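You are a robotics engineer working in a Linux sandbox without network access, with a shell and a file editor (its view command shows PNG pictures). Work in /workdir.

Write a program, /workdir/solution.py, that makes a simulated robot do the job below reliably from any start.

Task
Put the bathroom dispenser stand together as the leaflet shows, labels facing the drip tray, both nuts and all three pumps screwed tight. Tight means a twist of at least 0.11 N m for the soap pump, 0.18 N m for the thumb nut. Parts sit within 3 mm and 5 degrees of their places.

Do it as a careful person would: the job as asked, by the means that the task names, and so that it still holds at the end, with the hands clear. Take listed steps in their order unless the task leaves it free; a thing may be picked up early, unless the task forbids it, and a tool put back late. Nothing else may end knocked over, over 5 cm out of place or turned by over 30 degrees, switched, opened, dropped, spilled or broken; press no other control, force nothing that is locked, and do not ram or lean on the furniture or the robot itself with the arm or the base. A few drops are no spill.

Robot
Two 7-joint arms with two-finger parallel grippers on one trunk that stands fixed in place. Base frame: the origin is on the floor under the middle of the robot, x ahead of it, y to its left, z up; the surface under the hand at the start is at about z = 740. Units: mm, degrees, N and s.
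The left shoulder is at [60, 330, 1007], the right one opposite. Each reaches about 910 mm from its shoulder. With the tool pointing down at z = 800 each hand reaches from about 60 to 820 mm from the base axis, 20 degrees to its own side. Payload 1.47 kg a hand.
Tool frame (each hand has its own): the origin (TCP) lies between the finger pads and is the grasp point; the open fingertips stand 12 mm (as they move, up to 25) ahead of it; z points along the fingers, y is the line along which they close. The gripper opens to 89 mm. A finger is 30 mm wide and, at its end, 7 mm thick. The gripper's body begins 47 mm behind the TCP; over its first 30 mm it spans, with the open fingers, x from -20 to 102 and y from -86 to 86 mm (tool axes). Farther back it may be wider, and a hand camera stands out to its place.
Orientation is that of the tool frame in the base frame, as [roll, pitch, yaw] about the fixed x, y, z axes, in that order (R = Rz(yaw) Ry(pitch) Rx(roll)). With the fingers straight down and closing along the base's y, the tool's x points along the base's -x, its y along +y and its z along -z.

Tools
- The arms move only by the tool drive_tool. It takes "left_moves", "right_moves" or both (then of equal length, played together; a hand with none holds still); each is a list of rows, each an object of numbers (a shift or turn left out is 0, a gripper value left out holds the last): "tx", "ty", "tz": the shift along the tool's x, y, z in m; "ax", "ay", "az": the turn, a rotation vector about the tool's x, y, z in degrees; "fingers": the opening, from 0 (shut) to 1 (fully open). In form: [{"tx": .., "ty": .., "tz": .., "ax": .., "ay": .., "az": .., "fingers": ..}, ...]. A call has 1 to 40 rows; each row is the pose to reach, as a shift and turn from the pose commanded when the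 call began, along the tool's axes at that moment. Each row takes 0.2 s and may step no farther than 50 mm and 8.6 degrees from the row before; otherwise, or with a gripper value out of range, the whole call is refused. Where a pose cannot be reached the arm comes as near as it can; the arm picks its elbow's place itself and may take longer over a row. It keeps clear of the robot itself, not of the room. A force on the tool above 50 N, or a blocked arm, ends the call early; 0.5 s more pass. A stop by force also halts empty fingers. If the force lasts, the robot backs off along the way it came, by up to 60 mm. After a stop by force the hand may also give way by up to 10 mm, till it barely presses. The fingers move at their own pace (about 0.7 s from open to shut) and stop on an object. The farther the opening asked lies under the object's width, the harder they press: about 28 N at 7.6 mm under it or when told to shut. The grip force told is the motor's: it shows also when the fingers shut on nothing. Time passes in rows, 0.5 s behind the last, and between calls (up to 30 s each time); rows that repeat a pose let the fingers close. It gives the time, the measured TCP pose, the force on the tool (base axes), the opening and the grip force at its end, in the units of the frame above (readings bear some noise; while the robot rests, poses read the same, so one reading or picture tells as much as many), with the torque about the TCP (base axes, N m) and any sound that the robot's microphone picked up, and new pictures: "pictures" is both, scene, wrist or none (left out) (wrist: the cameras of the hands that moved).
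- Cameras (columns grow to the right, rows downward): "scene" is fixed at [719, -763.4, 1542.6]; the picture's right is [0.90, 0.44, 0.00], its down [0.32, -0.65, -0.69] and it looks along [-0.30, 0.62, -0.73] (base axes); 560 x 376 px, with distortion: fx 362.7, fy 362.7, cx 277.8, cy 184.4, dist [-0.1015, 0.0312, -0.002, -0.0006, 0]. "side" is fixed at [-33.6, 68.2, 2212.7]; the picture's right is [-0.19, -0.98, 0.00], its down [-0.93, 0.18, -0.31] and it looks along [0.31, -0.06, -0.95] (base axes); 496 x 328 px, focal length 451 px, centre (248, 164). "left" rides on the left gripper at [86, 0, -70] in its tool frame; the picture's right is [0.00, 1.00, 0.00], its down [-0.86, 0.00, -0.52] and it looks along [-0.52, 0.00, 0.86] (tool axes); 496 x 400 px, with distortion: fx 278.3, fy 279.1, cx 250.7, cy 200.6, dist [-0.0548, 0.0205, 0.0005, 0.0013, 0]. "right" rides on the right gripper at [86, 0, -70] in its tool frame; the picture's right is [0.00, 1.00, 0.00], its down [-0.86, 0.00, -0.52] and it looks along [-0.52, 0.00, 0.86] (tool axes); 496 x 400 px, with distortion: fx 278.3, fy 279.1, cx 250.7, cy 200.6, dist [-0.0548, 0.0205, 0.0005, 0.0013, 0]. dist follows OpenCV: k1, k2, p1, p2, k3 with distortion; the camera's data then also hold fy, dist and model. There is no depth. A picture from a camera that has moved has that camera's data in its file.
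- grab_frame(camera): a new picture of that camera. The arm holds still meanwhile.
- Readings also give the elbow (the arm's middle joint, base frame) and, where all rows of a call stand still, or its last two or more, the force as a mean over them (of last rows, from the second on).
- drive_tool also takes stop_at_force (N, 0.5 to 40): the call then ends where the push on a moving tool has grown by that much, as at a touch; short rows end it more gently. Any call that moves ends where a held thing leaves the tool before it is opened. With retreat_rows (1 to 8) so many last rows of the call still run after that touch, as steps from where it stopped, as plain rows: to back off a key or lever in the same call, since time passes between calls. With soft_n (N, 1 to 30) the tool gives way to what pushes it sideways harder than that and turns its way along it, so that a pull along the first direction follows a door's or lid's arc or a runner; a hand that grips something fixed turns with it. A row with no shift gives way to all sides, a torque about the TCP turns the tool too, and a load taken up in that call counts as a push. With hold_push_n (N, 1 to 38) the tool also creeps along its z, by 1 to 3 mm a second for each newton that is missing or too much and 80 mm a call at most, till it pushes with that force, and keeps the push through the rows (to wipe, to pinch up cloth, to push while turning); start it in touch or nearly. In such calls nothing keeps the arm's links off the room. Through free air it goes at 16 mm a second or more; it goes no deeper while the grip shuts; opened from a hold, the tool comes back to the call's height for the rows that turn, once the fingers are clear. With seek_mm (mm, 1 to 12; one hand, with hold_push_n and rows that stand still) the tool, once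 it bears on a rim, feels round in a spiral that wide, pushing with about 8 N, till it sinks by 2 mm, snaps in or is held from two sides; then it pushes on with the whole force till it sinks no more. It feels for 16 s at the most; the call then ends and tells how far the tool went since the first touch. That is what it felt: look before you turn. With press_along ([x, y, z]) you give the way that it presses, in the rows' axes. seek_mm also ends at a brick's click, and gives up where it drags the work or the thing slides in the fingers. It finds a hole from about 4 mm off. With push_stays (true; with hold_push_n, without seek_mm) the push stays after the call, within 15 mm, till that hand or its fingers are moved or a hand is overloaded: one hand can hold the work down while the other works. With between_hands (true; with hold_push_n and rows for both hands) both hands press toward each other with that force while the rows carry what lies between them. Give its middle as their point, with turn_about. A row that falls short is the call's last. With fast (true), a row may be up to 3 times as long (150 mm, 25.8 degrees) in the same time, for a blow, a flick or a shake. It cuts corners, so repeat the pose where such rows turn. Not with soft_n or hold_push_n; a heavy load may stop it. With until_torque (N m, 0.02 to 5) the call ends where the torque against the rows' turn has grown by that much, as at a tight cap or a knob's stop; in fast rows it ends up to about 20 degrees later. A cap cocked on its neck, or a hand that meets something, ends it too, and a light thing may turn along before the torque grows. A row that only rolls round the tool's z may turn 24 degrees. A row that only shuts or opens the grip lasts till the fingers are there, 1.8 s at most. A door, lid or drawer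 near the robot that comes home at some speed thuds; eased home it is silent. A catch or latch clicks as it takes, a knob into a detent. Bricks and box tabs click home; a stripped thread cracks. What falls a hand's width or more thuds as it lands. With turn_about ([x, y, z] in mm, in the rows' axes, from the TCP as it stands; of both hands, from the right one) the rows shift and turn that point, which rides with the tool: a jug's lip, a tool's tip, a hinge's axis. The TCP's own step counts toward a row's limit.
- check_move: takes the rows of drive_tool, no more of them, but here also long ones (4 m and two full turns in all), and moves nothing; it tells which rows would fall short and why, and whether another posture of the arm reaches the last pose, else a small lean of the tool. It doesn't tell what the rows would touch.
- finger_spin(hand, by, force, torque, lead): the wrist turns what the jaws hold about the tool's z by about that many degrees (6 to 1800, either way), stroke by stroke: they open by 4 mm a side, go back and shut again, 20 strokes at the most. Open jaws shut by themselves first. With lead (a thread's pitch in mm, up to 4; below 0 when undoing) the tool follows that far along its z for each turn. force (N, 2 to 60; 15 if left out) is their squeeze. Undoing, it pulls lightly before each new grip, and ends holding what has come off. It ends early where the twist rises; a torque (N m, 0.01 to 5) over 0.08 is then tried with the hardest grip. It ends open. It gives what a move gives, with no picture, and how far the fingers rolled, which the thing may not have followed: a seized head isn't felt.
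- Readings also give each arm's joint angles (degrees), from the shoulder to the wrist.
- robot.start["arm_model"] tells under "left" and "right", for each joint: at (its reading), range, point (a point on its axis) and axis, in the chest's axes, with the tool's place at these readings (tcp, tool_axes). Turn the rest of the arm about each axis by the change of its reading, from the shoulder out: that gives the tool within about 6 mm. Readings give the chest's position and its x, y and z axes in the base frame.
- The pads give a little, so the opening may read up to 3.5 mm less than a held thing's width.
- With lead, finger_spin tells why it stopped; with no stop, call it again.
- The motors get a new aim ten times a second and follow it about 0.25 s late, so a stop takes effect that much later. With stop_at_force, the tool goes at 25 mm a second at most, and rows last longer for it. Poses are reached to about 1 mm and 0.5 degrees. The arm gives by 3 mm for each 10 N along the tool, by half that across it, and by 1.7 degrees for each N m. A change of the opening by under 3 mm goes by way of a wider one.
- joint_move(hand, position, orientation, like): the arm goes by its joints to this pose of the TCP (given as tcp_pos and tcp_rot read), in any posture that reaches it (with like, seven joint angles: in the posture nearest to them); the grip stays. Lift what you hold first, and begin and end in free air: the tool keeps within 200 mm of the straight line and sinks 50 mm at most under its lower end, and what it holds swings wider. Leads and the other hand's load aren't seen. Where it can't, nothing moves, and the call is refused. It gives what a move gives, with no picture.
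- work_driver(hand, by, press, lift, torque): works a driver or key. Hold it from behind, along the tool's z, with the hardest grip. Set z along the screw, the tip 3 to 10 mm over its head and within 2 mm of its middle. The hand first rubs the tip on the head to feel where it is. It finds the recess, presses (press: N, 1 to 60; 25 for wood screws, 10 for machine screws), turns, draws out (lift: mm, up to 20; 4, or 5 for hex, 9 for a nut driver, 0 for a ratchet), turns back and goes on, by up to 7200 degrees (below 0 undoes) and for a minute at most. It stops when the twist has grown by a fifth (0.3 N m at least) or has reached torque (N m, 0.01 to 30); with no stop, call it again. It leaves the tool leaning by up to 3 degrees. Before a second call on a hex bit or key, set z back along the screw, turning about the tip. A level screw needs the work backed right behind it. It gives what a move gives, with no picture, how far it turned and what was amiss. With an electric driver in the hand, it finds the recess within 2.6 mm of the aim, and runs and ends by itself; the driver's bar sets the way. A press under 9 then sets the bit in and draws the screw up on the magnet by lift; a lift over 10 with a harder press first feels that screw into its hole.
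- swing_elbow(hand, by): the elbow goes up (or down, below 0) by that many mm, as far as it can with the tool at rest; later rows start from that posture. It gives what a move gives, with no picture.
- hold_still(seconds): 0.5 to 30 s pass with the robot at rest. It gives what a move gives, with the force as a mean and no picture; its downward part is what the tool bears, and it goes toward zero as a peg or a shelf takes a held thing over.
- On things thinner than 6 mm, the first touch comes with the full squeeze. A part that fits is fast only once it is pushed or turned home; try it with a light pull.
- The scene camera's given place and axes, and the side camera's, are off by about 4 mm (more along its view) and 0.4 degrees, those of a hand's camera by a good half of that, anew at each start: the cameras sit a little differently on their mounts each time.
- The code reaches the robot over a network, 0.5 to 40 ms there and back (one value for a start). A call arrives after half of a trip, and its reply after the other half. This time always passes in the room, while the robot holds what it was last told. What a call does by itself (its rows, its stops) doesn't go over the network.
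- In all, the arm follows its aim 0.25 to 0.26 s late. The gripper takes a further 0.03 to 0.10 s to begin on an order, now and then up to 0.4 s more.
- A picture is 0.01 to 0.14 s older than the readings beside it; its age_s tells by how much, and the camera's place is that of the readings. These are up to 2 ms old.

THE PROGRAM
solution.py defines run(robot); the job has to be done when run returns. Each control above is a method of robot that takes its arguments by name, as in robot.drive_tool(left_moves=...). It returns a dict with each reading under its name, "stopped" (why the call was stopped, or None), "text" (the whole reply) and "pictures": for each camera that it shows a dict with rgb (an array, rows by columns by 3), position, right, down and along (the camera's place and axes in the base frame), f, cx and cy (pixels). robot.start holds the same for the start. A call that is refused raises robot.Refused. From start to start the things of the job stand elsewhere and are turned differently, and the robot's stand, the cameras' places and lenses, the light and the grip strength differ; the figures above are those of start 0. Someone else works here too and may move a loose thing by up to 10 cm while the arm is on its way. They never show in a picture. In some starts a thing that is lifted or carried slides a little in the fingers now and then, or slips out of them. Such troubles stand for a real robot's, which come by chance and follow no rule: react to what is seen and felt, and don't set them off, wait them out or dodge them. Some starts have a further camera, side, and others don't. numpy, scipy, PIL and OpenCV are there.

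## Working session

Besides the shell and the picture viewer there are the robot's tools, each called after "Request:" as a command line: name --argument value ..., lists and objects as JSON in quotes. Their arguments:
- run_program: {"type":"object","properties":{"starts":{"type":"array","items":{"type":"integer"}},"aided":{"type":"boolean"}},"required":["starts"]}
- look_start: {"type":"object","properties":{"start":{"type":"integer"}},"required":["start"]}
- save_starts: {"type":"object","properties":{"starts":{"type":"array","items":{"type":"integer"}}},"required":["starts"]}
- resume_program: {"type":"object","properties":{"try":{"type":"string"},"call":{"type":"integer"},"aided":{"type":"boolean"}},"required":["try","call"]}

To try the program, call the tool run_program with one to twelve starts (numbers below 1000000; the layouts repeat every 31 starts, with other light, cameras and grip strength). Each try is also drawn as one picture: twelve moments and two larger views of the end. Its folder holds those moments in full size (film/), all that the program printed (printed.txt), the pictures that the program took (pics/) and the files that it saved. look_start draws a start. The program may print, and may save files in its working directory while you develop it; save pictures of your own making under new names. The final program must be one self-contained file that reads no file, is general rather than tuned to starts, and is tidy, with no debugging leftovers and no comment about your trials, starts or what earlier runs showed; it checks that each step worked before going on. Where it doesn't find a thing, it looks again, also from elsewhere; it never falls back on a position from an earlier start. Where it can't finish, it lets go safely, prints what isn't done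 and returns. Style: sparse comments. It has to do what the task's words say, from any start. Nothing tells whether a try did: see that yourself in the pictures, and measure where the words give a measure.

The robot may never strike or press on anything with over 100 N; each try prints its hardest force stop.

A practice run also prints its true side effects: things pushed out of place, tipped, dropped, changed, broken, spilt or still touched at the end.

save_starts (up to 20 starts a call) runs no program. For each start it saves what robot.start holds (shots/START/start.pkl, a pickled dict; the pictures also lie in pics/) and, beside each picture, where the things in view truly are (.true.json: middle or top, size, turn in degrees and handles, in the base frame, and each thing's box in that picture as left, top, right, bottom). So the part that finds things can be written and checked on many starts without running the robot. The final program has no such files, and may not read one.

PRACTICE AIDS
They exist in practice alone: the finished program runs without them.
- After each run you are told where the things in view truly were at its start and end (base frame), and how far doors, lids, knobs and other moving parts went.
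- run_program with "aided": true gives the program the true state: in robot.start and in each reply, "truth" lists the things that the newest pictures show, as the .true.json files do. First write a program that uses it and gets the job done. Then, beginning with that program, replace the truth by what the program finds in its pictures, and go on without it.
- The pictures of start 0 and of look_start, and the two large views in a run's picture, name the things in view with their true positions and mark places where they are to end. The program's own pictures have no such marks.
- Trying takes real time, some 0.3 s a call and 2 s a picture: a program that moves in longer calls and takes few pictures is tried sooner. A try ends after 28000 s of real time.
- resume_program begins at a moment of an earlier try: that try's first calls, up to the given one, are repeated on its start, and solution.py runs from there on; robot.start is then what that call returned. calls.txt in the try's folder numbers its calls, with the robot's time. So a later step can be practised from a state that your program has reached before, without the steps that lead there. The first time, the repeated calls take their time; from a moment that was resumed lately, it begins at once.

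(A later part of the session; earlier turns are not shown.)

```bash
cd /workdir; cat src/p7_job.py
```

```text
# ---------------------------------------------------------------- the job

PUMP_RESTING, NUT_RESTING, SCREWING_HEIGHT = BOTTLE_TOP - 68.4, STUD_TOP - 2.5, TABLE + POST_TOP + 39
TOUCH, STROKE = {"stop_at_force": 6}, 145

# The width in the grip, the opening and lift between strokes, the twists needed and aimed at, and the most turning.
Thread = collections.namedtuple("Thread", "width opening lift needed aim most")
NUT_THREAD, PUMP_THREAD = Thread(26.3, 38, 0, 0.18, 0.28, 3600), Thread(31.6, 46, 46, 0.11, 0.21, 1500)


class Job(Cell):
    taken_from = None

    def take(self, thing, pick):
        arm, goal, width = pick.arm, thing.pose @ pick.grasp.pose, pick.grasp.width
        start = shift(*pick.approach) @ goal
        if norm((start - arm.aim)[:3, 3]) > 3 or norm(rotation_between(arm.aim, start)) > 2:
            arm.line(start)
        stopped = arm.line(shift(*5 * unit(pick.approach)) @ goal, **TOUCH) or arm.line_up(goal, 1, 1.5, **TOUCH)
        blocked = stopped and norm((arm.pose - goal)[:3, 3]) > 5
        if blocked or abs(arm.grip(0) - width) > 4.5:
            arm.grip(width + pick.margins.gap)
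            arm.line(start)
            thing.lose()
            raise Trouble(f"the fingers {'did not get to' if blocked else 'missed'} the {thing.name}")
        arm.held, self.taken_from, thing.views, thing.screwed = thing, thing.pose, [], 0
        thing.attach(arm)
        if arm.slide(pick.lift, stop_at_force=14) or abs(arm.opening - width) > 4.5:
            arm.line(goal, **TOUCH)
            self.let_go(self.taken_from, width + pick.margins.gap, pick.approach)
            thing.lose()
            raise Trouble(f"the {thing.name} did not come up with the hand")

    def let_go(self, pose, opening, retreat):
        arm = self.busy
        arm.held.attach(None)
        arm.held.pose, arm.held = pose, None
        arm.grip(opening)
        arm.slide(retreat)

    def in_hand(self, grasp, view):
        """Finds how the held thing sits in the fingers, in which it may have sunk or tilted; False if it doesn't show."""
        thing, tool, things = self.held, self.busy.pose, self.known()
        basis, sink = freedom((5, 0.15, 4), (0.3, 5, 0.3), tool[:3, :3]), -tool[2, :3] * [1, 0, 1]
        results = []
        for tilts in ((0,), (-12, 12, -25, 25)):
            for far, tilt in itertools.product((0, 8, 16, 26, 36, 46), tilts):
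                thing.local = shift(*far * sink) @ turn(y=tilt) @ inverse(grasp.pose)
                if thing.bounds.distance(inverse(thing.local)[:3, 3] + 15 * thing.local[2, :3]) < 12:
                    support = fit(thing, [view], things, basis, (6, 3, 1.5, 1))
                    moved = norm((thing.local - inverse(grasp.pose))[:3, 3])
                    results.append((support - 0.05 * ramp(moved, 3, 12), thing.local))
            support, thing.local = max(results, key=lambda result: result[0])
            if support > 0.45:
                break
        if support < 0.22:
            thing.local = inverse(grasp.pose)
        return support >= 0.22

    def lower(self, place, feel):
        """Lowers the held thing till it touches; False if that isn't at the height of its place."""
        arm, target = self.busy, place.target
        goal = target.poses[place.index] @ inverse(self.held.local)
        for height in target.gates:
            gate = shift(z=height) @ goal
            touched = arm.line(gate, **TOUCH) or arm.line_up(gate, **TOUCH)
            if touched:
                break
        else:
            touched = arm.slide(((goal - arm.pose)[2, 3] - 7) * UP, step=4, **TOUCH)
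        if feel and (arm.pose - goal)[2, 3] > target.slack:
            arm.drive([np.zeros(6)] * 2, hold_push_n=9, seek_mm=4, press_along=(-arm.pose[2, :3]).tolist())
        return target.base is None or touched and (arm.pose - goal)[2, 3] < target.slack

    def put(self, thing, grasp, place):
        arm, target = self.busy, place.target
        self.go(arm, place.joints)
        for attempt in range(4):
            if target.base and abs(arm.opening - grasp.width) > 4.5:
                raise Trouble(f"the {thing.name} slid in the fingers")
            view = self.look()
            if not self.in_hand(grasp, view) and target.base:
                raise Trouble(f"the {thing.name} doesn't show in the hand")
            if target.base:
                self.check_stand(view)
            hover = shift(z=target.hover) @ target.poses[place.index] @ inverse(thing.local)
            if norm((hover - arm.aim)[:3, 3]) > 3 or norm(rotation_between(arm.aim, hover)) > 1:
                arm.line(hover, step=8)
            if self.lower(place, attempt > 0):
                self.let_go(target.poses[place.index], max(grasp.width, arm.opening) + RELEASE.gap, place.retreat)
                return
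            arm.line(hover)
        self.stand_in_doubt = True
        raise Trouble(f"the {thing.name} does not go home")

    def carry(self, thing, plan):
        """Takes a thing after a fresh look at it, and sets it down; gives its target, or None if there is no plan."""
        seen_from = None
        for _ in range(6):
            move = plan()
            if move is None:
                return None
            pick, place = move
            self.go(pick.arm, pick.joints, pick.grasp.width + pick.margins.gap)
            if seen_from is not None and norm((pick.arm.pose - seen_from)[:3, 3]) < 60:
                break
            planned, seen_from = thing.pose, pick.arm.pose
            if not self.check(thing, self.look()):
                seen_from = None
            elif norm(thing.middle - apply(planned, thing.bounds.mid)) < 12 and (
                    norm(rotation_between(planned, thing.pose)) < 12):
                pick = plan_pick(pick.arm, thing, pick.grasp, self.known(thing), [pick.lift], pick.margins)
                if pick:
                    break
        else:
            raise Trouble(f"the {thing.name} does not stay where it is seen")
        self.take(thing, pick)
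        self.put(thing, pick.grasp, place)
        if place.target.base is None:
            self.check(thing, self.look())
        return place.target

    def spots(self, thing, keep_clear=()):
        shoulders = [arm.chain.shoulder[:2] for arm in self.arms]

        def liked(spots):
            reaches = np.array([norm(spots[:, :2] - shoulder) for shoulder in shoulders])
            return (2 * ramp(np.abs(reaches.min(0) - 460), 80, 220) + ramp(reaches.max(0), 600, 800)
                    + norm((spots - thing.middle)[:, :2]) / 400)

        return free_spots(thing, self.known(thing) + list(keep_clear), self.area, liked)

    def plan_step(self, thing, target, things, keep_clear, margins):
        """A move to the target, or else to a place on the table, if possible one that leads on to the target."""
        def leads_on(pose):
            moved = copy.copy(thing)
            moved.pose = pose
            return next(tries) < 8 and plan_move(self.arms, moved, target, things) is not None

        if isinstance(thing, Bottle) and target and not thing.label_found:
            self.read_label(thing)
            target = target if thing.label_found else None
        move, tries = target and plan_move(self.arms, thing, target, things, margins), itertools.count()
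        if move is None:
            spots = self.spots(thing, keep_clear)
            move = target and plan_move(self.arms, thing, spots, things, margins, leads_on)
            move = move or plan_move(self.arms, thing, spots, things, margins)
        return move

    def bring(self, thing, target=None, keep_clear=(), waiting=()):
        """Brings a thing to the target, or just out of the way; what hinders that is set aside first."""
        def plan(goal, *without):
            return self.plan_step(thing, goal, self.known(thing, *without), keep_clear, margins)

        margins = ROOMY
        for _ in range(8):
            if thing.pose is None:
                self.hunt(thing)
            reached = self.carry(thing, lambda: plan(target))
            if reached:
                if target in (None, reached):
                    return
                margins = ROOMY
                continue
            near = [t for t in self.known(thing, *waiting)
                    if t.loose and not t.fitted and t.distance(thing.corners).min() < 60]
            if near and plan(None, *near):
                skin = apply(thing.pose, thing.skin(10))
                hindrance = min(near, key=lambda t: (plan(None, t) is None, t.distance(skin).min()))
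                self.bring(hindrance, None, keep_clear, (*waiting, thing))
            elif margins is ROOMY:
                margins = NARROW
            else:
                break
        thing.lose()
        raise Trouble(f"the {thing.name} cannot be taken")

    def set_aside(self):
        """Puts what the hand holds on the table, or else back where it was."""
        arm, thing = self.busy, self.held
        self.in_hand(Grasp(inverse(thing.local), arm.opening, 0), self.look())
        grasp, things = Grasp(inverse(thing.local), max(arm.opening, thing.holds[0][2]), 0), self.known(thing)
        for target in (self.spots(thing), Target([self.taken_from])):
            for _, index in pairings([(arm, grasp, arm.joints, 0)], target, things):
                place = plan_place(arm, thing, grasp, target, index, things)
                if place:
                    return self.put(thing, grasp, place)
        raise Trouble(f"the {thing.name} cannot be set down")

    def recover(self):
        """After a step went wrong: empties the hand, and finds the stand and the parts that are lost."""
        arm, thing = self.busy, self.held
        if thing and arm.empty:
            self.let_go(None, 0, max(0, TABLE + 170 - arm.pose[2, 3]) * UP)
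            thing.lose(arm.pose[:3, 3])
        elif thing:
            self.set_aside()
        if self.stand_in_doubt:
            self.measure_stand()
        for part in self.parts:
            if part.pose is None and part.lost_at is not None:
                self.hunt(part)

    def insist(self, step, *arguments):
        """True once the step has worked."""
        for _ in range(8):
            try:
                self.recover()
                step(*arguments)
                return True
            except Trouble as trouble:
                print(trouble)
        return False

    def finish(self):
        """Leaves the hands empty and clear."""
        with contextlib.suppress(Trouble):
            if self.held and not self.busy.empty:
                self.set_aside()
        with contextlib.suppress(Trouble):
            if self.held and not self.busy.empty:
                self.busy.slide(-300 * UP, **TOUCH)
        with contextlib.suppress(Trouble):
            if self.held:
                self.let_go(None, self.busy.opening + ROOMY.gap, -70 * self.busy.pose[:3, 2] + 30 * UP)
            self.park()

    def draw_stand_near(self):
        """Clears the stand, and slides it by a socket till an upright hand reaches every screw."""
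        stand = self.stand
        for part in self.known(stand):
            if part.loose and not part.fitted and part.distance(apply(stand.pose, stand.skin(5))).min() < 6:
                self.bring(part)
        for _ in range(6):
            if spare_reach(self.arms, stand.pose) > -8:
                return
            plan = plan_drag(self.arms, stand, self.known(stand), self.area)
            if plan is None:
                break
            arm, tool, pull, poses, hindrances = plan
            if hindrances:
                self.bring(hindrances[0], None, [Stand(pose) for pose in poses[::2]])
                continue
            self.go(arm, arm.chain.solve(shift(z=70) @ tool)[0], 0)
            self.check_stand(self.look())
            if arm.line(shift(z=26) @ tool, **TOUCH) or arm.line_up(shift(z=26) @ tool, 1.5, 2, **TOUCH):
                raise Trouble("the fingers did not get into the socket")
            arm.line(tool, **TOUCH)
            way = unit(pull)
            arm.slide(20 * way - 2 * UP, step=6)
            stopped = arm.slide(pull - 2 * UP, step=9)
            arm.slide(-17 * way + 4 * UP, step=6)
            arm.slide(70 * UP)
            stand.pose, self.stand_in_doubt = poses[0 if stopped else -1], True
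            self.measure_stand()
            if stopped:
                raise Trouble("the stand did not slide")
        raise Trouble("the stand cannot be brought within reach")

    def sits(self, part, pose, loose_by=(3, 3, 0), turned_by=3):
        """Looks whether a part is at this pose, from elsewhere too if it doesn't seem so."""
        for attempt in range(3):
            view = self.look_at(part.middle, 220, directions(55, 40)[attempt::3], but=part) if attempt else self.look()
            part.pose = pose
            if view is not None:
                things, pump = self.known(), isinstance(part, Pump)
                variants = [pose] + (spout_turns(part, [view], things) if pump else [])
                support = best_fit(part, variants, [view], things, freedom(loose_by, (0, 0, turned_by)), (4, 2, 1))
                off = inverse(pose) @ part.pose
                if support > 0.25 and norm(off[:3, 3]) < 2.8 and (abs(yaw_of(off)) < 5 or turned_by > 5):
                    part.views = [view]
                    return True
        part.pose = pose
        return False

    def fix(self, part):
        part.attach(self.stand)
        self.stand.riders.append(part)

    def unfix(self, part):
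        part.attach(None)
        self.stand.riders.remove(part)

    def install(self, part, target):
        """Brings a part to its place on the stand, unless it is there, and makes sure of it."""
        bottle = isinstance(part, Bottle)
        if part.fitted:
            self.unfix(part)
        if bottle and part.pose is not None and not part.flat:
            self.read_label(part)
        seat = target.seat_of(part)
        if seat is None:
            self.bring(part, target)
            seat = part.pose
        if not self.sits(part, seat):
            self.stand_in_doubt = True
            part.lose()
            raise Trouble(f"the {part.name} does not sit in its place")
        self.fix(part)
        if bottle:
            part.label_found = False
            self.read_label(part)
            if angle_between(part.pose[:3, 1], seat[:3, 1]) > 45:
                raise Trouble(f"the label of the {part.name} faces the wrong way")

    def hand_for(self, part):
        """The arm that turns a part from above, its postures over it by wrist angle, and its pose round it unwound."""
        centre = upright(*part.pose[:2, 3], 180, SCREWING_HEIGHT) @ DOWN
        postures = {arm: arm.chain.solve(shift(z=50) @ centre, spare=2)[0] for arm in self.arms}
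        arm = min(self.arms, key=lambda arm: strain(postures[arm]) + (arm is not self.busy))
        if np.isnan(postures[arm]).any():
            raise Trouble(f"the {part.name} is out of reach")
        sense = np.sign(arm.chain.axes[6] @ arm.chain.tool[:3, 2])
        return arm, lambda wound: np.r_[postures[arm][:6], sense * wound], centre @ turn(z=-sense * postures[arm][6])

    def grip_on_thread(self, part, thread, goal):
        arm = self.busy
        from_above = (arm.aim - goal)[2, 3] > 10
        blocked = from_above and arm.line(shift(z=4) @ goal, **TOUCH) or arm.line_up(goal, 1, 1.5, **TOUCH)
        if blocked or abs(arm.grip(0) - thread.width) > 4.5:
            arm.grip(thread.opening)
            arm.slide(60 * UP)
            raise Trouble(f"the fingers did not get round the {part.name}")

    def aim_spout(self, pump):
        """Points the spout at the tray while the pump is still loose; its thread takes whole turns."""
        for _ in range(4):
            views, things = self.look_round(apply(pump.pose, 90 * UP), 190, 2, (75, 55), but=pump), self.known()
            if views:
                best_fit(pump, spout_turns(pump, views, things), views, things, freedom((1, 1, 1), (0, 0, 15)))
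            off = signed_angle(pump.pose[:3, 1], self.stand.pose[:3, 1], -UP)
            if abs(off) < 4:
                return
            arm, posture, centre = self.hand_for(pump)
            spout = signed_angle(centre[:3, 0], pump.pose[:3, 1], -UP)
            off, lift = self.variant(pump, off)
            start = min(spout + np.array([-180, 0, 180]), key=lambda at: abs(at + off / 2) + 360 * (abs(at) > STROKE))
            angle = np.clip(start + off, -STROKE, STROKE) - start
            self.go(arm, posture(start), PUMP_THREAD.opening)
            self.grip_on_thread(pump, PUMP_THREAD, centre @ turn(z=start))
            if lift:
                arm.slide(lift * UP, **TOUCH)
            arm.roll(angle)
            arm.slide(-(lift + 3) * UP, step=4, **TOUCH)
            pump.pose = pump.pose @ turn(z=-angle)
            arm.grip(PUMP_THREAD.opening)
            arm.slide(60 * UP)

    def variant(self, pump, off):
        n = sum(p.fitted for p in self.pumps)
        return [(off, 4), (off % 360 - 360 if abs(off) > 12 else off, 0), (off, 9)][n]

    def tighten(self, arm, thread):
        """Turns on in small steps; True once the twist shows the thread to be tight."""
        twists = []
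        while len(twists) < 14 and arm.wound < 168:
            arm.drive([(0, 0, 0, 0, 0, 3.5)] * 3)
            twists.append(arm.reading("torque")[2])
            if norm(arm.reading("ft_force")[:2]) > 9 or abs(arm.opening - thread.width) > 4.5:
                return False
            if len(twists) > 1 and np.mean(twists[-2:]) > thread.aim:
                return True
        return len(twists) > 8 and np.mean(twists[-4:]) > thread.needed + 0.04

    def screw(self, part, thread):
        """Turns a part home from above, stroke by stroke. A spout is kept between the fingers."""
        arm, posture, centre = self.hand_for(part)
        spout, wound, tight = signed_angle(centre[:3, 0], part.pose[:3, 1], -UP), None, False
        for _ in range(20):
            start = (spout + STROKE) % 180 - STROKE if thread.lift else -STROKE
            goal = centre @ turn(z=start)
            if wound is None:
                self.go(arm, posture(start), thread.opening)
            elif arm.line(shift(z=thread.lift) @ centre @ turn(z=wound)) or arm.roll(start - wound, until_torque=0.3):
                break
            self.grip_on_thread(part, thread, goal)
            tight = arm.roll(STROKE - start, hold_push_n=4, until_torque=0.13) and self.tighten(arm, thread)
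            turned = (signed_angle(goal[:3, 0], arm.pose[:3, 0], -UP) + 15) % 360 - 15
            wound, spout, part.pose = start + turned, spout + turned, part.pose @ turn(z=-turned)
            part.screwed += turned
            arm.grip(thread.opening)
            arm.aim = arm.pose
            if tight or part.screwed > thread.most:
                break
        if tight and thread.lift:
            # The bottle has turned along within its play, and is turned back to the middle of it.
            arm.grip(0)
            arm.roll(-3.5)
            arm.grip(thread.opening)
        arm.slide(60 * UP)
        if not tight:
            raise Trouble(f"the {part.name} did not get tight")

    def fasten(self, parts, target, thread):
        """Puts the handiest of these parts on its thread, unless one is there already, and screws it tight."""
        axis = target.poses[0, :3, 3]
        part = min((p for p in parts if not p.fitted), key=lambda p: np.inf if p.pose is None else norm(p.middle - axis))
        seat = target.seat_of(part)
        if seat is None or part.screwed > thread.most:
            self.bring(part, target)
            if not self.sits(part, part.pose, (1, 1, 3), 10):
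                part.lose()
                raise Trouble(f"the {part.name} did not stay on its thread")
        else:
            part.pose = seat
        try:
            if isinstance(part, Pump) and not part.screwed:
                self.aim_spout(part)
            self.screw(part, thread)
            if not self.sits(part, upright(*part.pose[:2, 3], yaw_of(part.pose), axis[2] - target.sink), (1, 1, 3), 15):
                raise Trouble(f"the {part.name} is not all the way down")
        except Trouble:
            self.stand_in_doubt = True
            part.lose()
            raise
        self.fix(part)

    def steps(self):
        """What is to be done, in the leaflet's order."""
        stand, either_way = self.stand, [np.eye(4), turn(z=180)]
        any_way = np.array([turn(z=yaw) for yaw in range(0, 360, 15)])
        tray_place = Target(shift(0, TRAY_ROW, PLATE) @ either_way, stand, (16, 11), 8)
        yield "finding the parts", self.get_bearings
        yield "bringing the stand within reach", self.draw_stand_near
        yield "drip tray", self.install, self.tray, tray_place
        for bottle, x in zip(self.bottles, SOCKETS):
            yield bottle.name, self.install, bottle, Target([shift(x, ROW, PLATE)], stand, (25, 22), 3)
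        yield "lock bar", self.install, self.bar, Target(shift(0, ROW, POST_TOP) @ either_way, stand, (25, 22, 19), 4)
        for number, x in enumerate(POSTS, 1):
            target = Target(shift(x, ROW, NUT_RESTING) @ any_way[::2], stand, (6, 4), 2.5, 9.5, from_above=True)
            yield f"thumb nut {number}", self.fasten, self.nuts, target, NUT_THREAD
        for bottle in self.bottles:
            target = Target(shift(z=PUMP_RESTING) @ any_way, bottle, (73, 10, 7), 3, 5.6)
            yield f"pump of the {bottle.name}", self.fasten, self.pumps, target, PUMP_THREAD
        yield "last look at the drip tray", self.install, self.tray, tray_place


def run(robot):
    job = Job(robot)
    steps = list(job.steps())
    while steps and job.insist(*steps[0][1:]):
        steps.pop(0)
    job.finish()
    if steps:
        print("Not done:", ", ".join(step[0] for step in steps))
```

```bash
cd /workdir; cat src/x_debug.py; cat src/x_stress.py; cat tools/mock.py; cat tools/bd.sh tools/bs.sh tools/lg.sh tools/show.py
```

```text
# ================================================================ development logging
import pickle, time, traceback, sys
np.set_printoptions(suppress=True,linewidth=200,precision=1)
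_LOG=open('log.txt','w'); _D={'n':0,'job':None,'depth':0,'t':0,'truth':[], 'sum':[]}
def _log(*a): print(f"{_D['n']:4d} {_D['t']:6.1f}"+' '*(1+_D['depth']),*a,file=_LOG,flush=True)
_call=Arm.call
def _c(self,name,**k):
    _D['n']+=1
    try: o=_call(self,name,**k)
    except Trouble as e: _D['n']-=1; _log('REFUSED',e); raise
    _D['t']=o.get('time_s',_D['t'])
    if 'truth' in o and name=='grab_frame': _D['truth']=o['truth']
    if name!='grab_frame':
        rows=k.get(self.side+'_moves',[]); opt={a:b for a,b in k.items() if not a.endswith('_moves') and a not in('position','orientation','like','hand')}
        extra=[l for l in o['text'].split('\n') if l and not l.startswith(('time_s','left_','right_','chest','left joints','right joints','truth'))]
        last=np.array([rows[-1][a]*m for a,m in zip(('tx','ty','tz','ax','ay','az'),[1e3]*3+[1]*3)]) if rows else ''
        _log(f"> {self.side[0]} {name[:5]}{len(rows)} {last} {opt or ''} @{self.pose[:3,3]} q{self.joints.round().astype(int)} F{self.reading('ft_force')} T{self.state[self.side+'_torque']} w{self.opening}",*extra)
    return o
Arm.call=_c
_look=Arm.look
def _l(self,*a):
    v=_look(self,*a); j=_D['job']; v.n=_D['n']; _log('look',self.side,v.eye)
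    pickle.dump(dict(n=_D['n'],side=self.side,tool=self.pose,opening=self.opening,table_from=a[0],mount=self.mount.copy(),truth=_D['truth'],
        poses=[(t.name,t.pose,t.fitted) for t in j.things],held=j.held and j.things.index(j.held),lost=[i for i,t in enumerate(j.things) if t.pose is None],stack=[f.name for f in traceback.extract_stack() if f.name not in ('g','_l','_i')][-6:]),open('looks.pkl','ab'))
    return v
Arm.look=_l
def _desc(t):
    if t.pose is None: return t.name+' None'
    s=f"{t.name} {t.middle} yaw{yaw_of(t.pose):.1f} tilt{angle_between(t.pose[:3,2],UP):.1f}"
    c=[u for u in _D['truth'] if t.name in u['name']]
    if c:
        u=min(c,key=lambda u:norm(u['centre']-t.middle)); s+=f" | true {u['centre']} {u['yaw']} {u['tilt']} err{t.middle-u['centre']}"
    return s
def _show(x):
    if isinstance(x,Thing): return _desc(x)
    if isinstance(x,Pick): return f"pick({x.arm.side} w{x.grasp.width} at{x.grasp.pose[:3,3]} z{x.grasp.pose[:3,2]} lift{x.lift})"
    if isinstance(x,Grasp): return f"grasp({x.pose[:3,3]} z{np.round(x.pose[:3,2],2).tolist()})"
    if isinstance(x,Place): return f"place({x.target.poses[x.index][:3,3]} base={x.target.base and x.target.base.name})"
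    if isinstance(x,(bool,np.bool_,int,str)): return str(x)
    if isinstance(x,(float,np.floating)): return f'{x:.2f}'
    return ''
def _wrap(cls,name,enter=True):
    f=getattr(cls,name)
    def g(self,*a,**k):
        if enter: _log(name,*filter(None,map(_show,a)))
        _D['depth']+=1; t0=time.process_time()
        try: r=f(self,*a,**k)
        except Trouble as e: _D['depth']-=1; _log('!!',name,e); raise
        _D['depth']-=1; t0=time.process_time()-t0
        _log('=',name,_show(r),*[_show(x) for x in (a[:1] if name!='in_hand' else [self.held]) if isinstance(x,Thing)],(self.held.local-inverse(a[0].pose))[:3,3] if name=='in_hand' else '',f'cpu{t0:.0f}' if t0>2 else ''); return r
    setattr(cls,name,g)
for _n in 'take put screw lower tighten hunt bring install fasten draw_stand_near read_label sits get_bearings measure_stand set_aside aim_spout inspect'.split(): _wrap(Job,_n)
for _n in 'in_hand confirm spot plan_step check_stand'.split(): _wrap(Job,_n,False)
def _wf(name):
    f=globals()[name]
    def g(t,*a,**k):
        r=f(t,*a,**k); _D[name]=r
        if sys._getframe(1).f_code.co_name in('confirm','sits','spot','put','measure_stand'): _log('   ',name,_show(r),_desc(t) if name in('fit','best_fit') else '')
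        return r
    globals()[name]=g
for _n in 'search best_fit fit edge_support shade_support'.split(): _wf(_n)
_insist=Job.insist
def _i(self,step,*a):
    n,t=_D['n'],_D['t']
    try: return _insist(self,step,*a)
    finally:
        _D['sum'].append(f"{n}:{_D['t']-t:.0f}")
        if step.__name__=='g' and not a:
            for x in self.things: _log('known',_desc(x))
            _log('mounts',[np.round(r.mount,2).tolist() for r in self.arms],self.area.tolist())
Job.insist=_i
_init=Job.__init__
def _ii(self,r): _init(self,r); _D['job']=self
Job.__init__=_ii
_run=run
def run(robot):
    t0=time.process_time()
    try: _run(robot)
    except Exception: traceback.print_exc(limit=-4); _log(traceback.format_exc())
    print(' '.join(_D['sum']),f"t{_D['t']:.0f} cpu{time.process_time()-t0:.0f}")

# ================================================================ stress: lets things fall
_S={'left':None,'rng':None,'count':collections.Counter()}
_take=Job.take
def _t(self,thing,pick):
    if _S['rng'] is None: _S['rng']=np.random.default_rng(int(abs(self.stand.pose[0,3])*1000)); _S['screw']=_S['rng'].random()<SCREW_NUTS
    _S['left']=None; _take(self,thing,pick); r=_S['rng']
    if _S['count'][id(thing)]<2 and r.random()<DROP[type(thing).__name__]/(1+_S['count'][id(thing)]): _S['left']=r.uniform(0.5,11)
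Job.take=_t
_send=Arm.send
def _s(self,twists,**o):
    if self.held and _S['left'] is not None and self.asked==0 and 'hold_push_n' not in o:
        tw=np.array(twists,float); dur=max(.2*len(tw),norm(tw[-1,:3])/25*('stop_at_force' in o))
        if _S['left']<dur:
            k=int(_S['left']/dur*len(tw)); _S['left']=None; _S['count'][id(self.held)]+=1
            rows=[dict(zip(("tx","ty","tz","ax","ay","az"),(t/np.repeat([1000,1],3)).tolist()),fingers=0 if i<k else (self.opening+9)/OPEN) for i,t in enumerate(tw[:k+4])]
            self.call('drive_tool',**{f'{self.side}_moves':rows},**o); _log('DROP',self.held.name,self.pose[:3,3],f'{k}/{len(tw)}')
            _send(self,[np.zeros(6)]); return 'left'
        _S['left']-=dur+.6
    return _send(self,twists,**o)
Arm.send=_s
_screw=Job.screw
def _sc(self,part,thread):
    if isinstance(part,Nut) and not _S['screw'] or isinstance(part,Pump) and not SCREW_PUMPS: _S['skip']=True; return
    _screw(self,part,thread)
Job.screw=_sc
if not SCREW_PUMPS: Job.aim_spout=lambda *a:None
_sits=Job.sits
def _si(self,*a,**k): return _S.pop('skip',False) or _sits(self,*a,**k)
Job.sits=_si
_ins=Job.insist
def _in(self,step,*a):
    if a and isinstance(a[0],list) and not (a[1].base.fitted or a[1].base is self.stand and self.bar.fitted): return True
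    if not _ins(self,step,*a):
        print('FAILED STEP'); _log('FAILED STEP')
        if not a: return False
        self.finish()
        for p in self.parts:
            p.lost_at=None
    return True
Job.insist=_in
# kinematic mock: perception replaced by truth; usage: mock.py layouts...
exec(open('/workdir/tools/dev.py').read())
exec([l for l in open('/workdir/src/x_lab.py') if l.startswith('ARM_MODEL')][0])
import re,traceback
VERB=os.environ.get('V')
def layout(n):
    T={}
    for f in glob.glob(f'/workdir/shots/{n}/pics/*.true.json'):
        for t in json.load(open(f))['things']: T[(t['name'],tuple(t['centre']))]=t
    for d in glob.glob(f'/workdir/runs/018_start{n}'):
        for t in truths(d):
            if t['name'] in('leaflet','pump holder'): T[(t['name'],tuple(t['centre']))]=t
    return list(T.values())
class Refused(Exception): pass
class FakeView:
    def __init__(s,p,m,tool,*a): s.eye=apply(tool,CAMERA[:3,3])
    def sees(s,p,b): return np.ones(len(p),bool)
class Robot:
    Refused=Refused
    def __init__(s):
        s.st={'chest axes':np.eye(3),'chest position':[0,0,1007],'arm_model':ARM_MODEL,'stopped':None,'pictures':{'left':0,'right':0}}
        s.t=0;s.calls=0;s.pics=0;s.ch={};s.P={};s.turned=0;s.worst=(99,)
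        for h in('left','right'):
            s.ch[h]=Chain(ARM_MODEL[h],shift(z=1007)); s.set(h,np.array(ARM_MODEL[h]['at'])); s.st[h+'_grip_width']=89; s.st[h+'_ft_force']=[0,0,0]; s.st[h+'_torque']=[0,0,.3]
        s.start=dict(s.st)
    def set(s,h,q,P=None):
        P=s.ch[h].forward(q[None])[0] if P is None else P; s.P[h]=P
        s.st.update({h+'_tcp_pos':P[:3,3].copy(),h+'_tcp_rot':Rotation.from_matrix(P[:3,:3]).as_euler('xyz',degrees=True),h+'_joint angles':q})
    def grab_frame(s,camera): s.pics+=1; s.t+=.3; return dict(s.st)
    def joint_move(s,hand,position,orientation,like): s.set(hand,np.array(like)); s.t+=4; return dict(s.st)
    def drive_tool(s,left_moves=None,right_moves=None,**o):
        h='left' if left_moves else 'right'; P0=prev=s.P[h]; s.calls+=1; s.t+=.5; s.st['stopped']=None
        for r in left_moves or right_moves:
            P=P0@shift(r['tx']*1e3,r['ty']*1e3,r['tz']*1e3)@turn(r['ax'],r['ay'],r['az']); d=inverse(prev)@P; a=rotation_between(np.eye(4),d)
            if norm(d[:3,3])>50 or norm(a)>(24 if norm(a[:2])+norm(d[:3,3])<1e-6 else 8.6): raise RuntimeError(f'row too long {d[:3,3]} {a}')
            q=s.ch[h].solve(P,s.st[h+'_joint angles'],spare=0)[0]
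            if np.isnan(q[0]) or np.abs(q-s.st[h+'_joint angles']).max()>30: print('   IK jump',q.round(),s.st[h+'_joint angles'].round()); q=s.st[h+'_joint angles'] if np.isnan(q[0]) else q
            s.t+=max(.2,norm(d[:3,3])/25*('stop_at_force' in o)); s.set(h,q,P); prev=P
            w=r['fingers']*89; w=max(w,s.width) if w==0 and s.st[h+'_grip_width']>0 and (len(left_moves or right_moves)==1 or s.shut) else w
            if abs(w-s.st[h+'_grip_width'])>1: s.t+=.8
            s.shut=r['fingers']==0 and w>0; s.st[h+'_grip_width']=w
            if o.get('stop_at_force')==6 and s.shut and s.lowering and r is (left_moves or right_moves)[-1] and len(left_moves or right_moves)>1 and norm(d[:3,3])<4.1: s.st['stopped']='touch'
            if 'until_torque' in o and 'hold_push_n' in o:
                s.turned+=a[2]
                if s.turned>s.need: s.st['stopped']='tight'; break
        return dict(s.st)
    width=0;shut=False;lowering=True
View=FakeView
fit=best_fit=settle=edge_support=shade_support=lambda *a,**k:.8
calibrate=lambda *a,**k:None
Cell.check_stand=lambda *a:None
spout_turns=lambda *a:[]
Job.in_hand=lambda *a:True
def find_label(b,k):
    b.label_found=any(unit(v.eye-b.middle)@-b.pose[:3,1]>.3 for v in b.views) or len(b.views)>15; return -b.pose[None,:3,1]
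def search(thing,*a,**k):
    thing.pose=thing.truth if thing.pose is None else thing.pose; return 0 if thing.pose is None else .8
def wrap(cls,name,before):
    f=getattr(cls,name)
    def g(self,*a,**k): before(self,*a); return f(self,*a,**k)
    setattr(cls,name,g)
LOG=[]
def on_take(j,t,p): R.width=p.grasp.width; LOG.append(f"{t.name.split()[-1][:4]}:{p.arm.side[0]}{angle_between(-(t.pose@p.grasp.pose)[:3,2],UP):.0f}"+('' if p.grasp.cost<2.5 else f'w{p.grasp.width:.0f}')+('' if p.lift[2]==45 else 'x'))
def on_put(j,t,g,p): LOG[-1]+=('' if p.target.base else '*')+(f">{angle_between(-(p.target.poses[p.index]@g.pose)[:3,2],UP):.0f}" if isinstance(t,Pump) else '')
def on_screw(j,p,th): R.width=th.width; R.turned=0; R.need=715 if th.lift else 2300
wrap(Job,'take',on_take); wrap(Job,'put',on_put); wrap(Job,'screw',on_screw)
def setup(job,n,rng):
    T=layout(n); by=lambda nm:[t for t in T if t['name'].startswith(nm)]
    for t in job.things: t.truth=None
    for t,nm in [(job.stand,'dispenser'),(job.tray,'drip'),(job.bar,'lock'),(job.holder,'pump holder')]+[(b,b.name) for b in job.bottles]:
        if by(nm): t.truth=tpose(by(nm)[0])
    for b in job.bottles:
        if b.truth is None: b.truth=upright(560,330,10)
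    for t,u in zip(job.nuts,by('thumb')): t.truth=tpose(u)
    u=by('leaflet'); job.leaflet.truth=(upright(*u[0]['centre'][:2],u[0]['yaw']) if u else upright(max(t['centre'][0] for t in T if t['centre'][1]>50)+210,300,-90))@shift(y=-94)@Leaflet.rests[0]
    done=[]
    for t in job.things:
        if t.truth is not None: c=copy.copy(t); c.pose=t.truth; done.append(c)
    for t,u in zip(job.pumps,by('soap')):
        c=[]
        for yaw in rng.permutation(36)*10:
            for roll in (78,-78):
                P=turn(z=yaw)@turn(x=u['tilt'])@turn(z=roll); P[:3,3]=u['centre']-P[:3,:3]@t.bounds.mid
                g=gaps(apply(P,t.skin(5)),0,done,table=0).min(); c.append((min(g,0)-(0 if u['centre'][2]<761 or g<3 else 1),P))
        t.truth=max(c,key=lambda x:x[0])[1]; c=copy.copy(t); c.pose=t.truth; done.append(c)
_init=Job.__init__
for n in map(int,sys.argv[1:]):
    R=Robot(); LOG.clear(); J=[]
    def init(self,r): _init(self,r); setup(self,n%31,np.random.default_rng(n)); J.append(self)
    Job.__init__=init; t0=time.time()
    _pd=globals().get('_pd') or plan_drag
    def plan_drag(*a):
        p=_pd(*a); LOG.append('drag?' if p is None else f"drag{p[2][:2].astype(int).tolist()}{len(p[4])}".replace(' ','')); return p
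    try: run(R)
    except Exception: traceback.print_exc(limit=-3)
    print(n,f'cpu{time.time()-t0:.0f} t{R.t:.0f} c{R.calls} p{R.pics}',' '.join(LOG),flush=True)
#!/bin/bash
cd /workdir; cat src/p[0-9]*.py src/x_debug.py > solution.py; python3 -m py_compile solution.py
#!/bin/bash
# bs.sh SCREW_NUTS SCREW_PUMPS tray bottle bar nut pump
cd /workdir; (cat src/p[0-9]*.py src/x_debug.py; echo "SCREW_NUTS,SCREW_PUMPS,DROP=$1,$2,dict(Tray=$3,Bottle=$4,Bar=$5,Nut=$6,Pump=$7)"; cat src/x_stress.py) > solution.py; python3 -m py_compile solution.py
#!/bin/bash
# lg.sh run from to [grep -v pattern]
awk -v a=$2 -v b=$3 '$1>=a && $1<=b' /workdir/runs/$1*/log.txt | grep -v "known\|${4:-zzzz}" | sed -e 's/  */ /g; s/\[ /[/g; s/ \]/]/g; s/stopped in row \([0-9]*\) ([a-z]* hand): /STOP\1 /; s/; the commanded pose is now the measured one//; s/{.stop_at_force.: /{f/; s/drive/d/; s/ tilt0.0//; s/press_along[^]]*]//; s/-0\.\([] ]\)/0\1/g; s/\([0-9]\)\.\([] ]\)/\1\2/g; s/hold_push_n/hp/; s/until_torque/ut/; s/the force on the tool//' | cut -c1-${W:-210}
# show.py run n1 n2 ... : draws the model known at each look
exec(open('/workdir/tools/dev.py').read())
Ls=looks(sys.argv[1]); ims=[]
for n in sys.argv[2:]:
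    L=Ls[min(Ls,key=lambda k:abs(k-int(n)))]; v=viewof(L); T=known(thingsof(L))
    im=draw(v,[] if os.environ.get('RAW') else T,s=float(os.environ.get('S',1.3)),blockers=T); cv2.putText(im,str(L['n']),(5,20),0,.7,(0,255,255),2); ims.append(im)
montage(ims,int(os.environ.get('C',2)),'/workdir/view/show.png')
```

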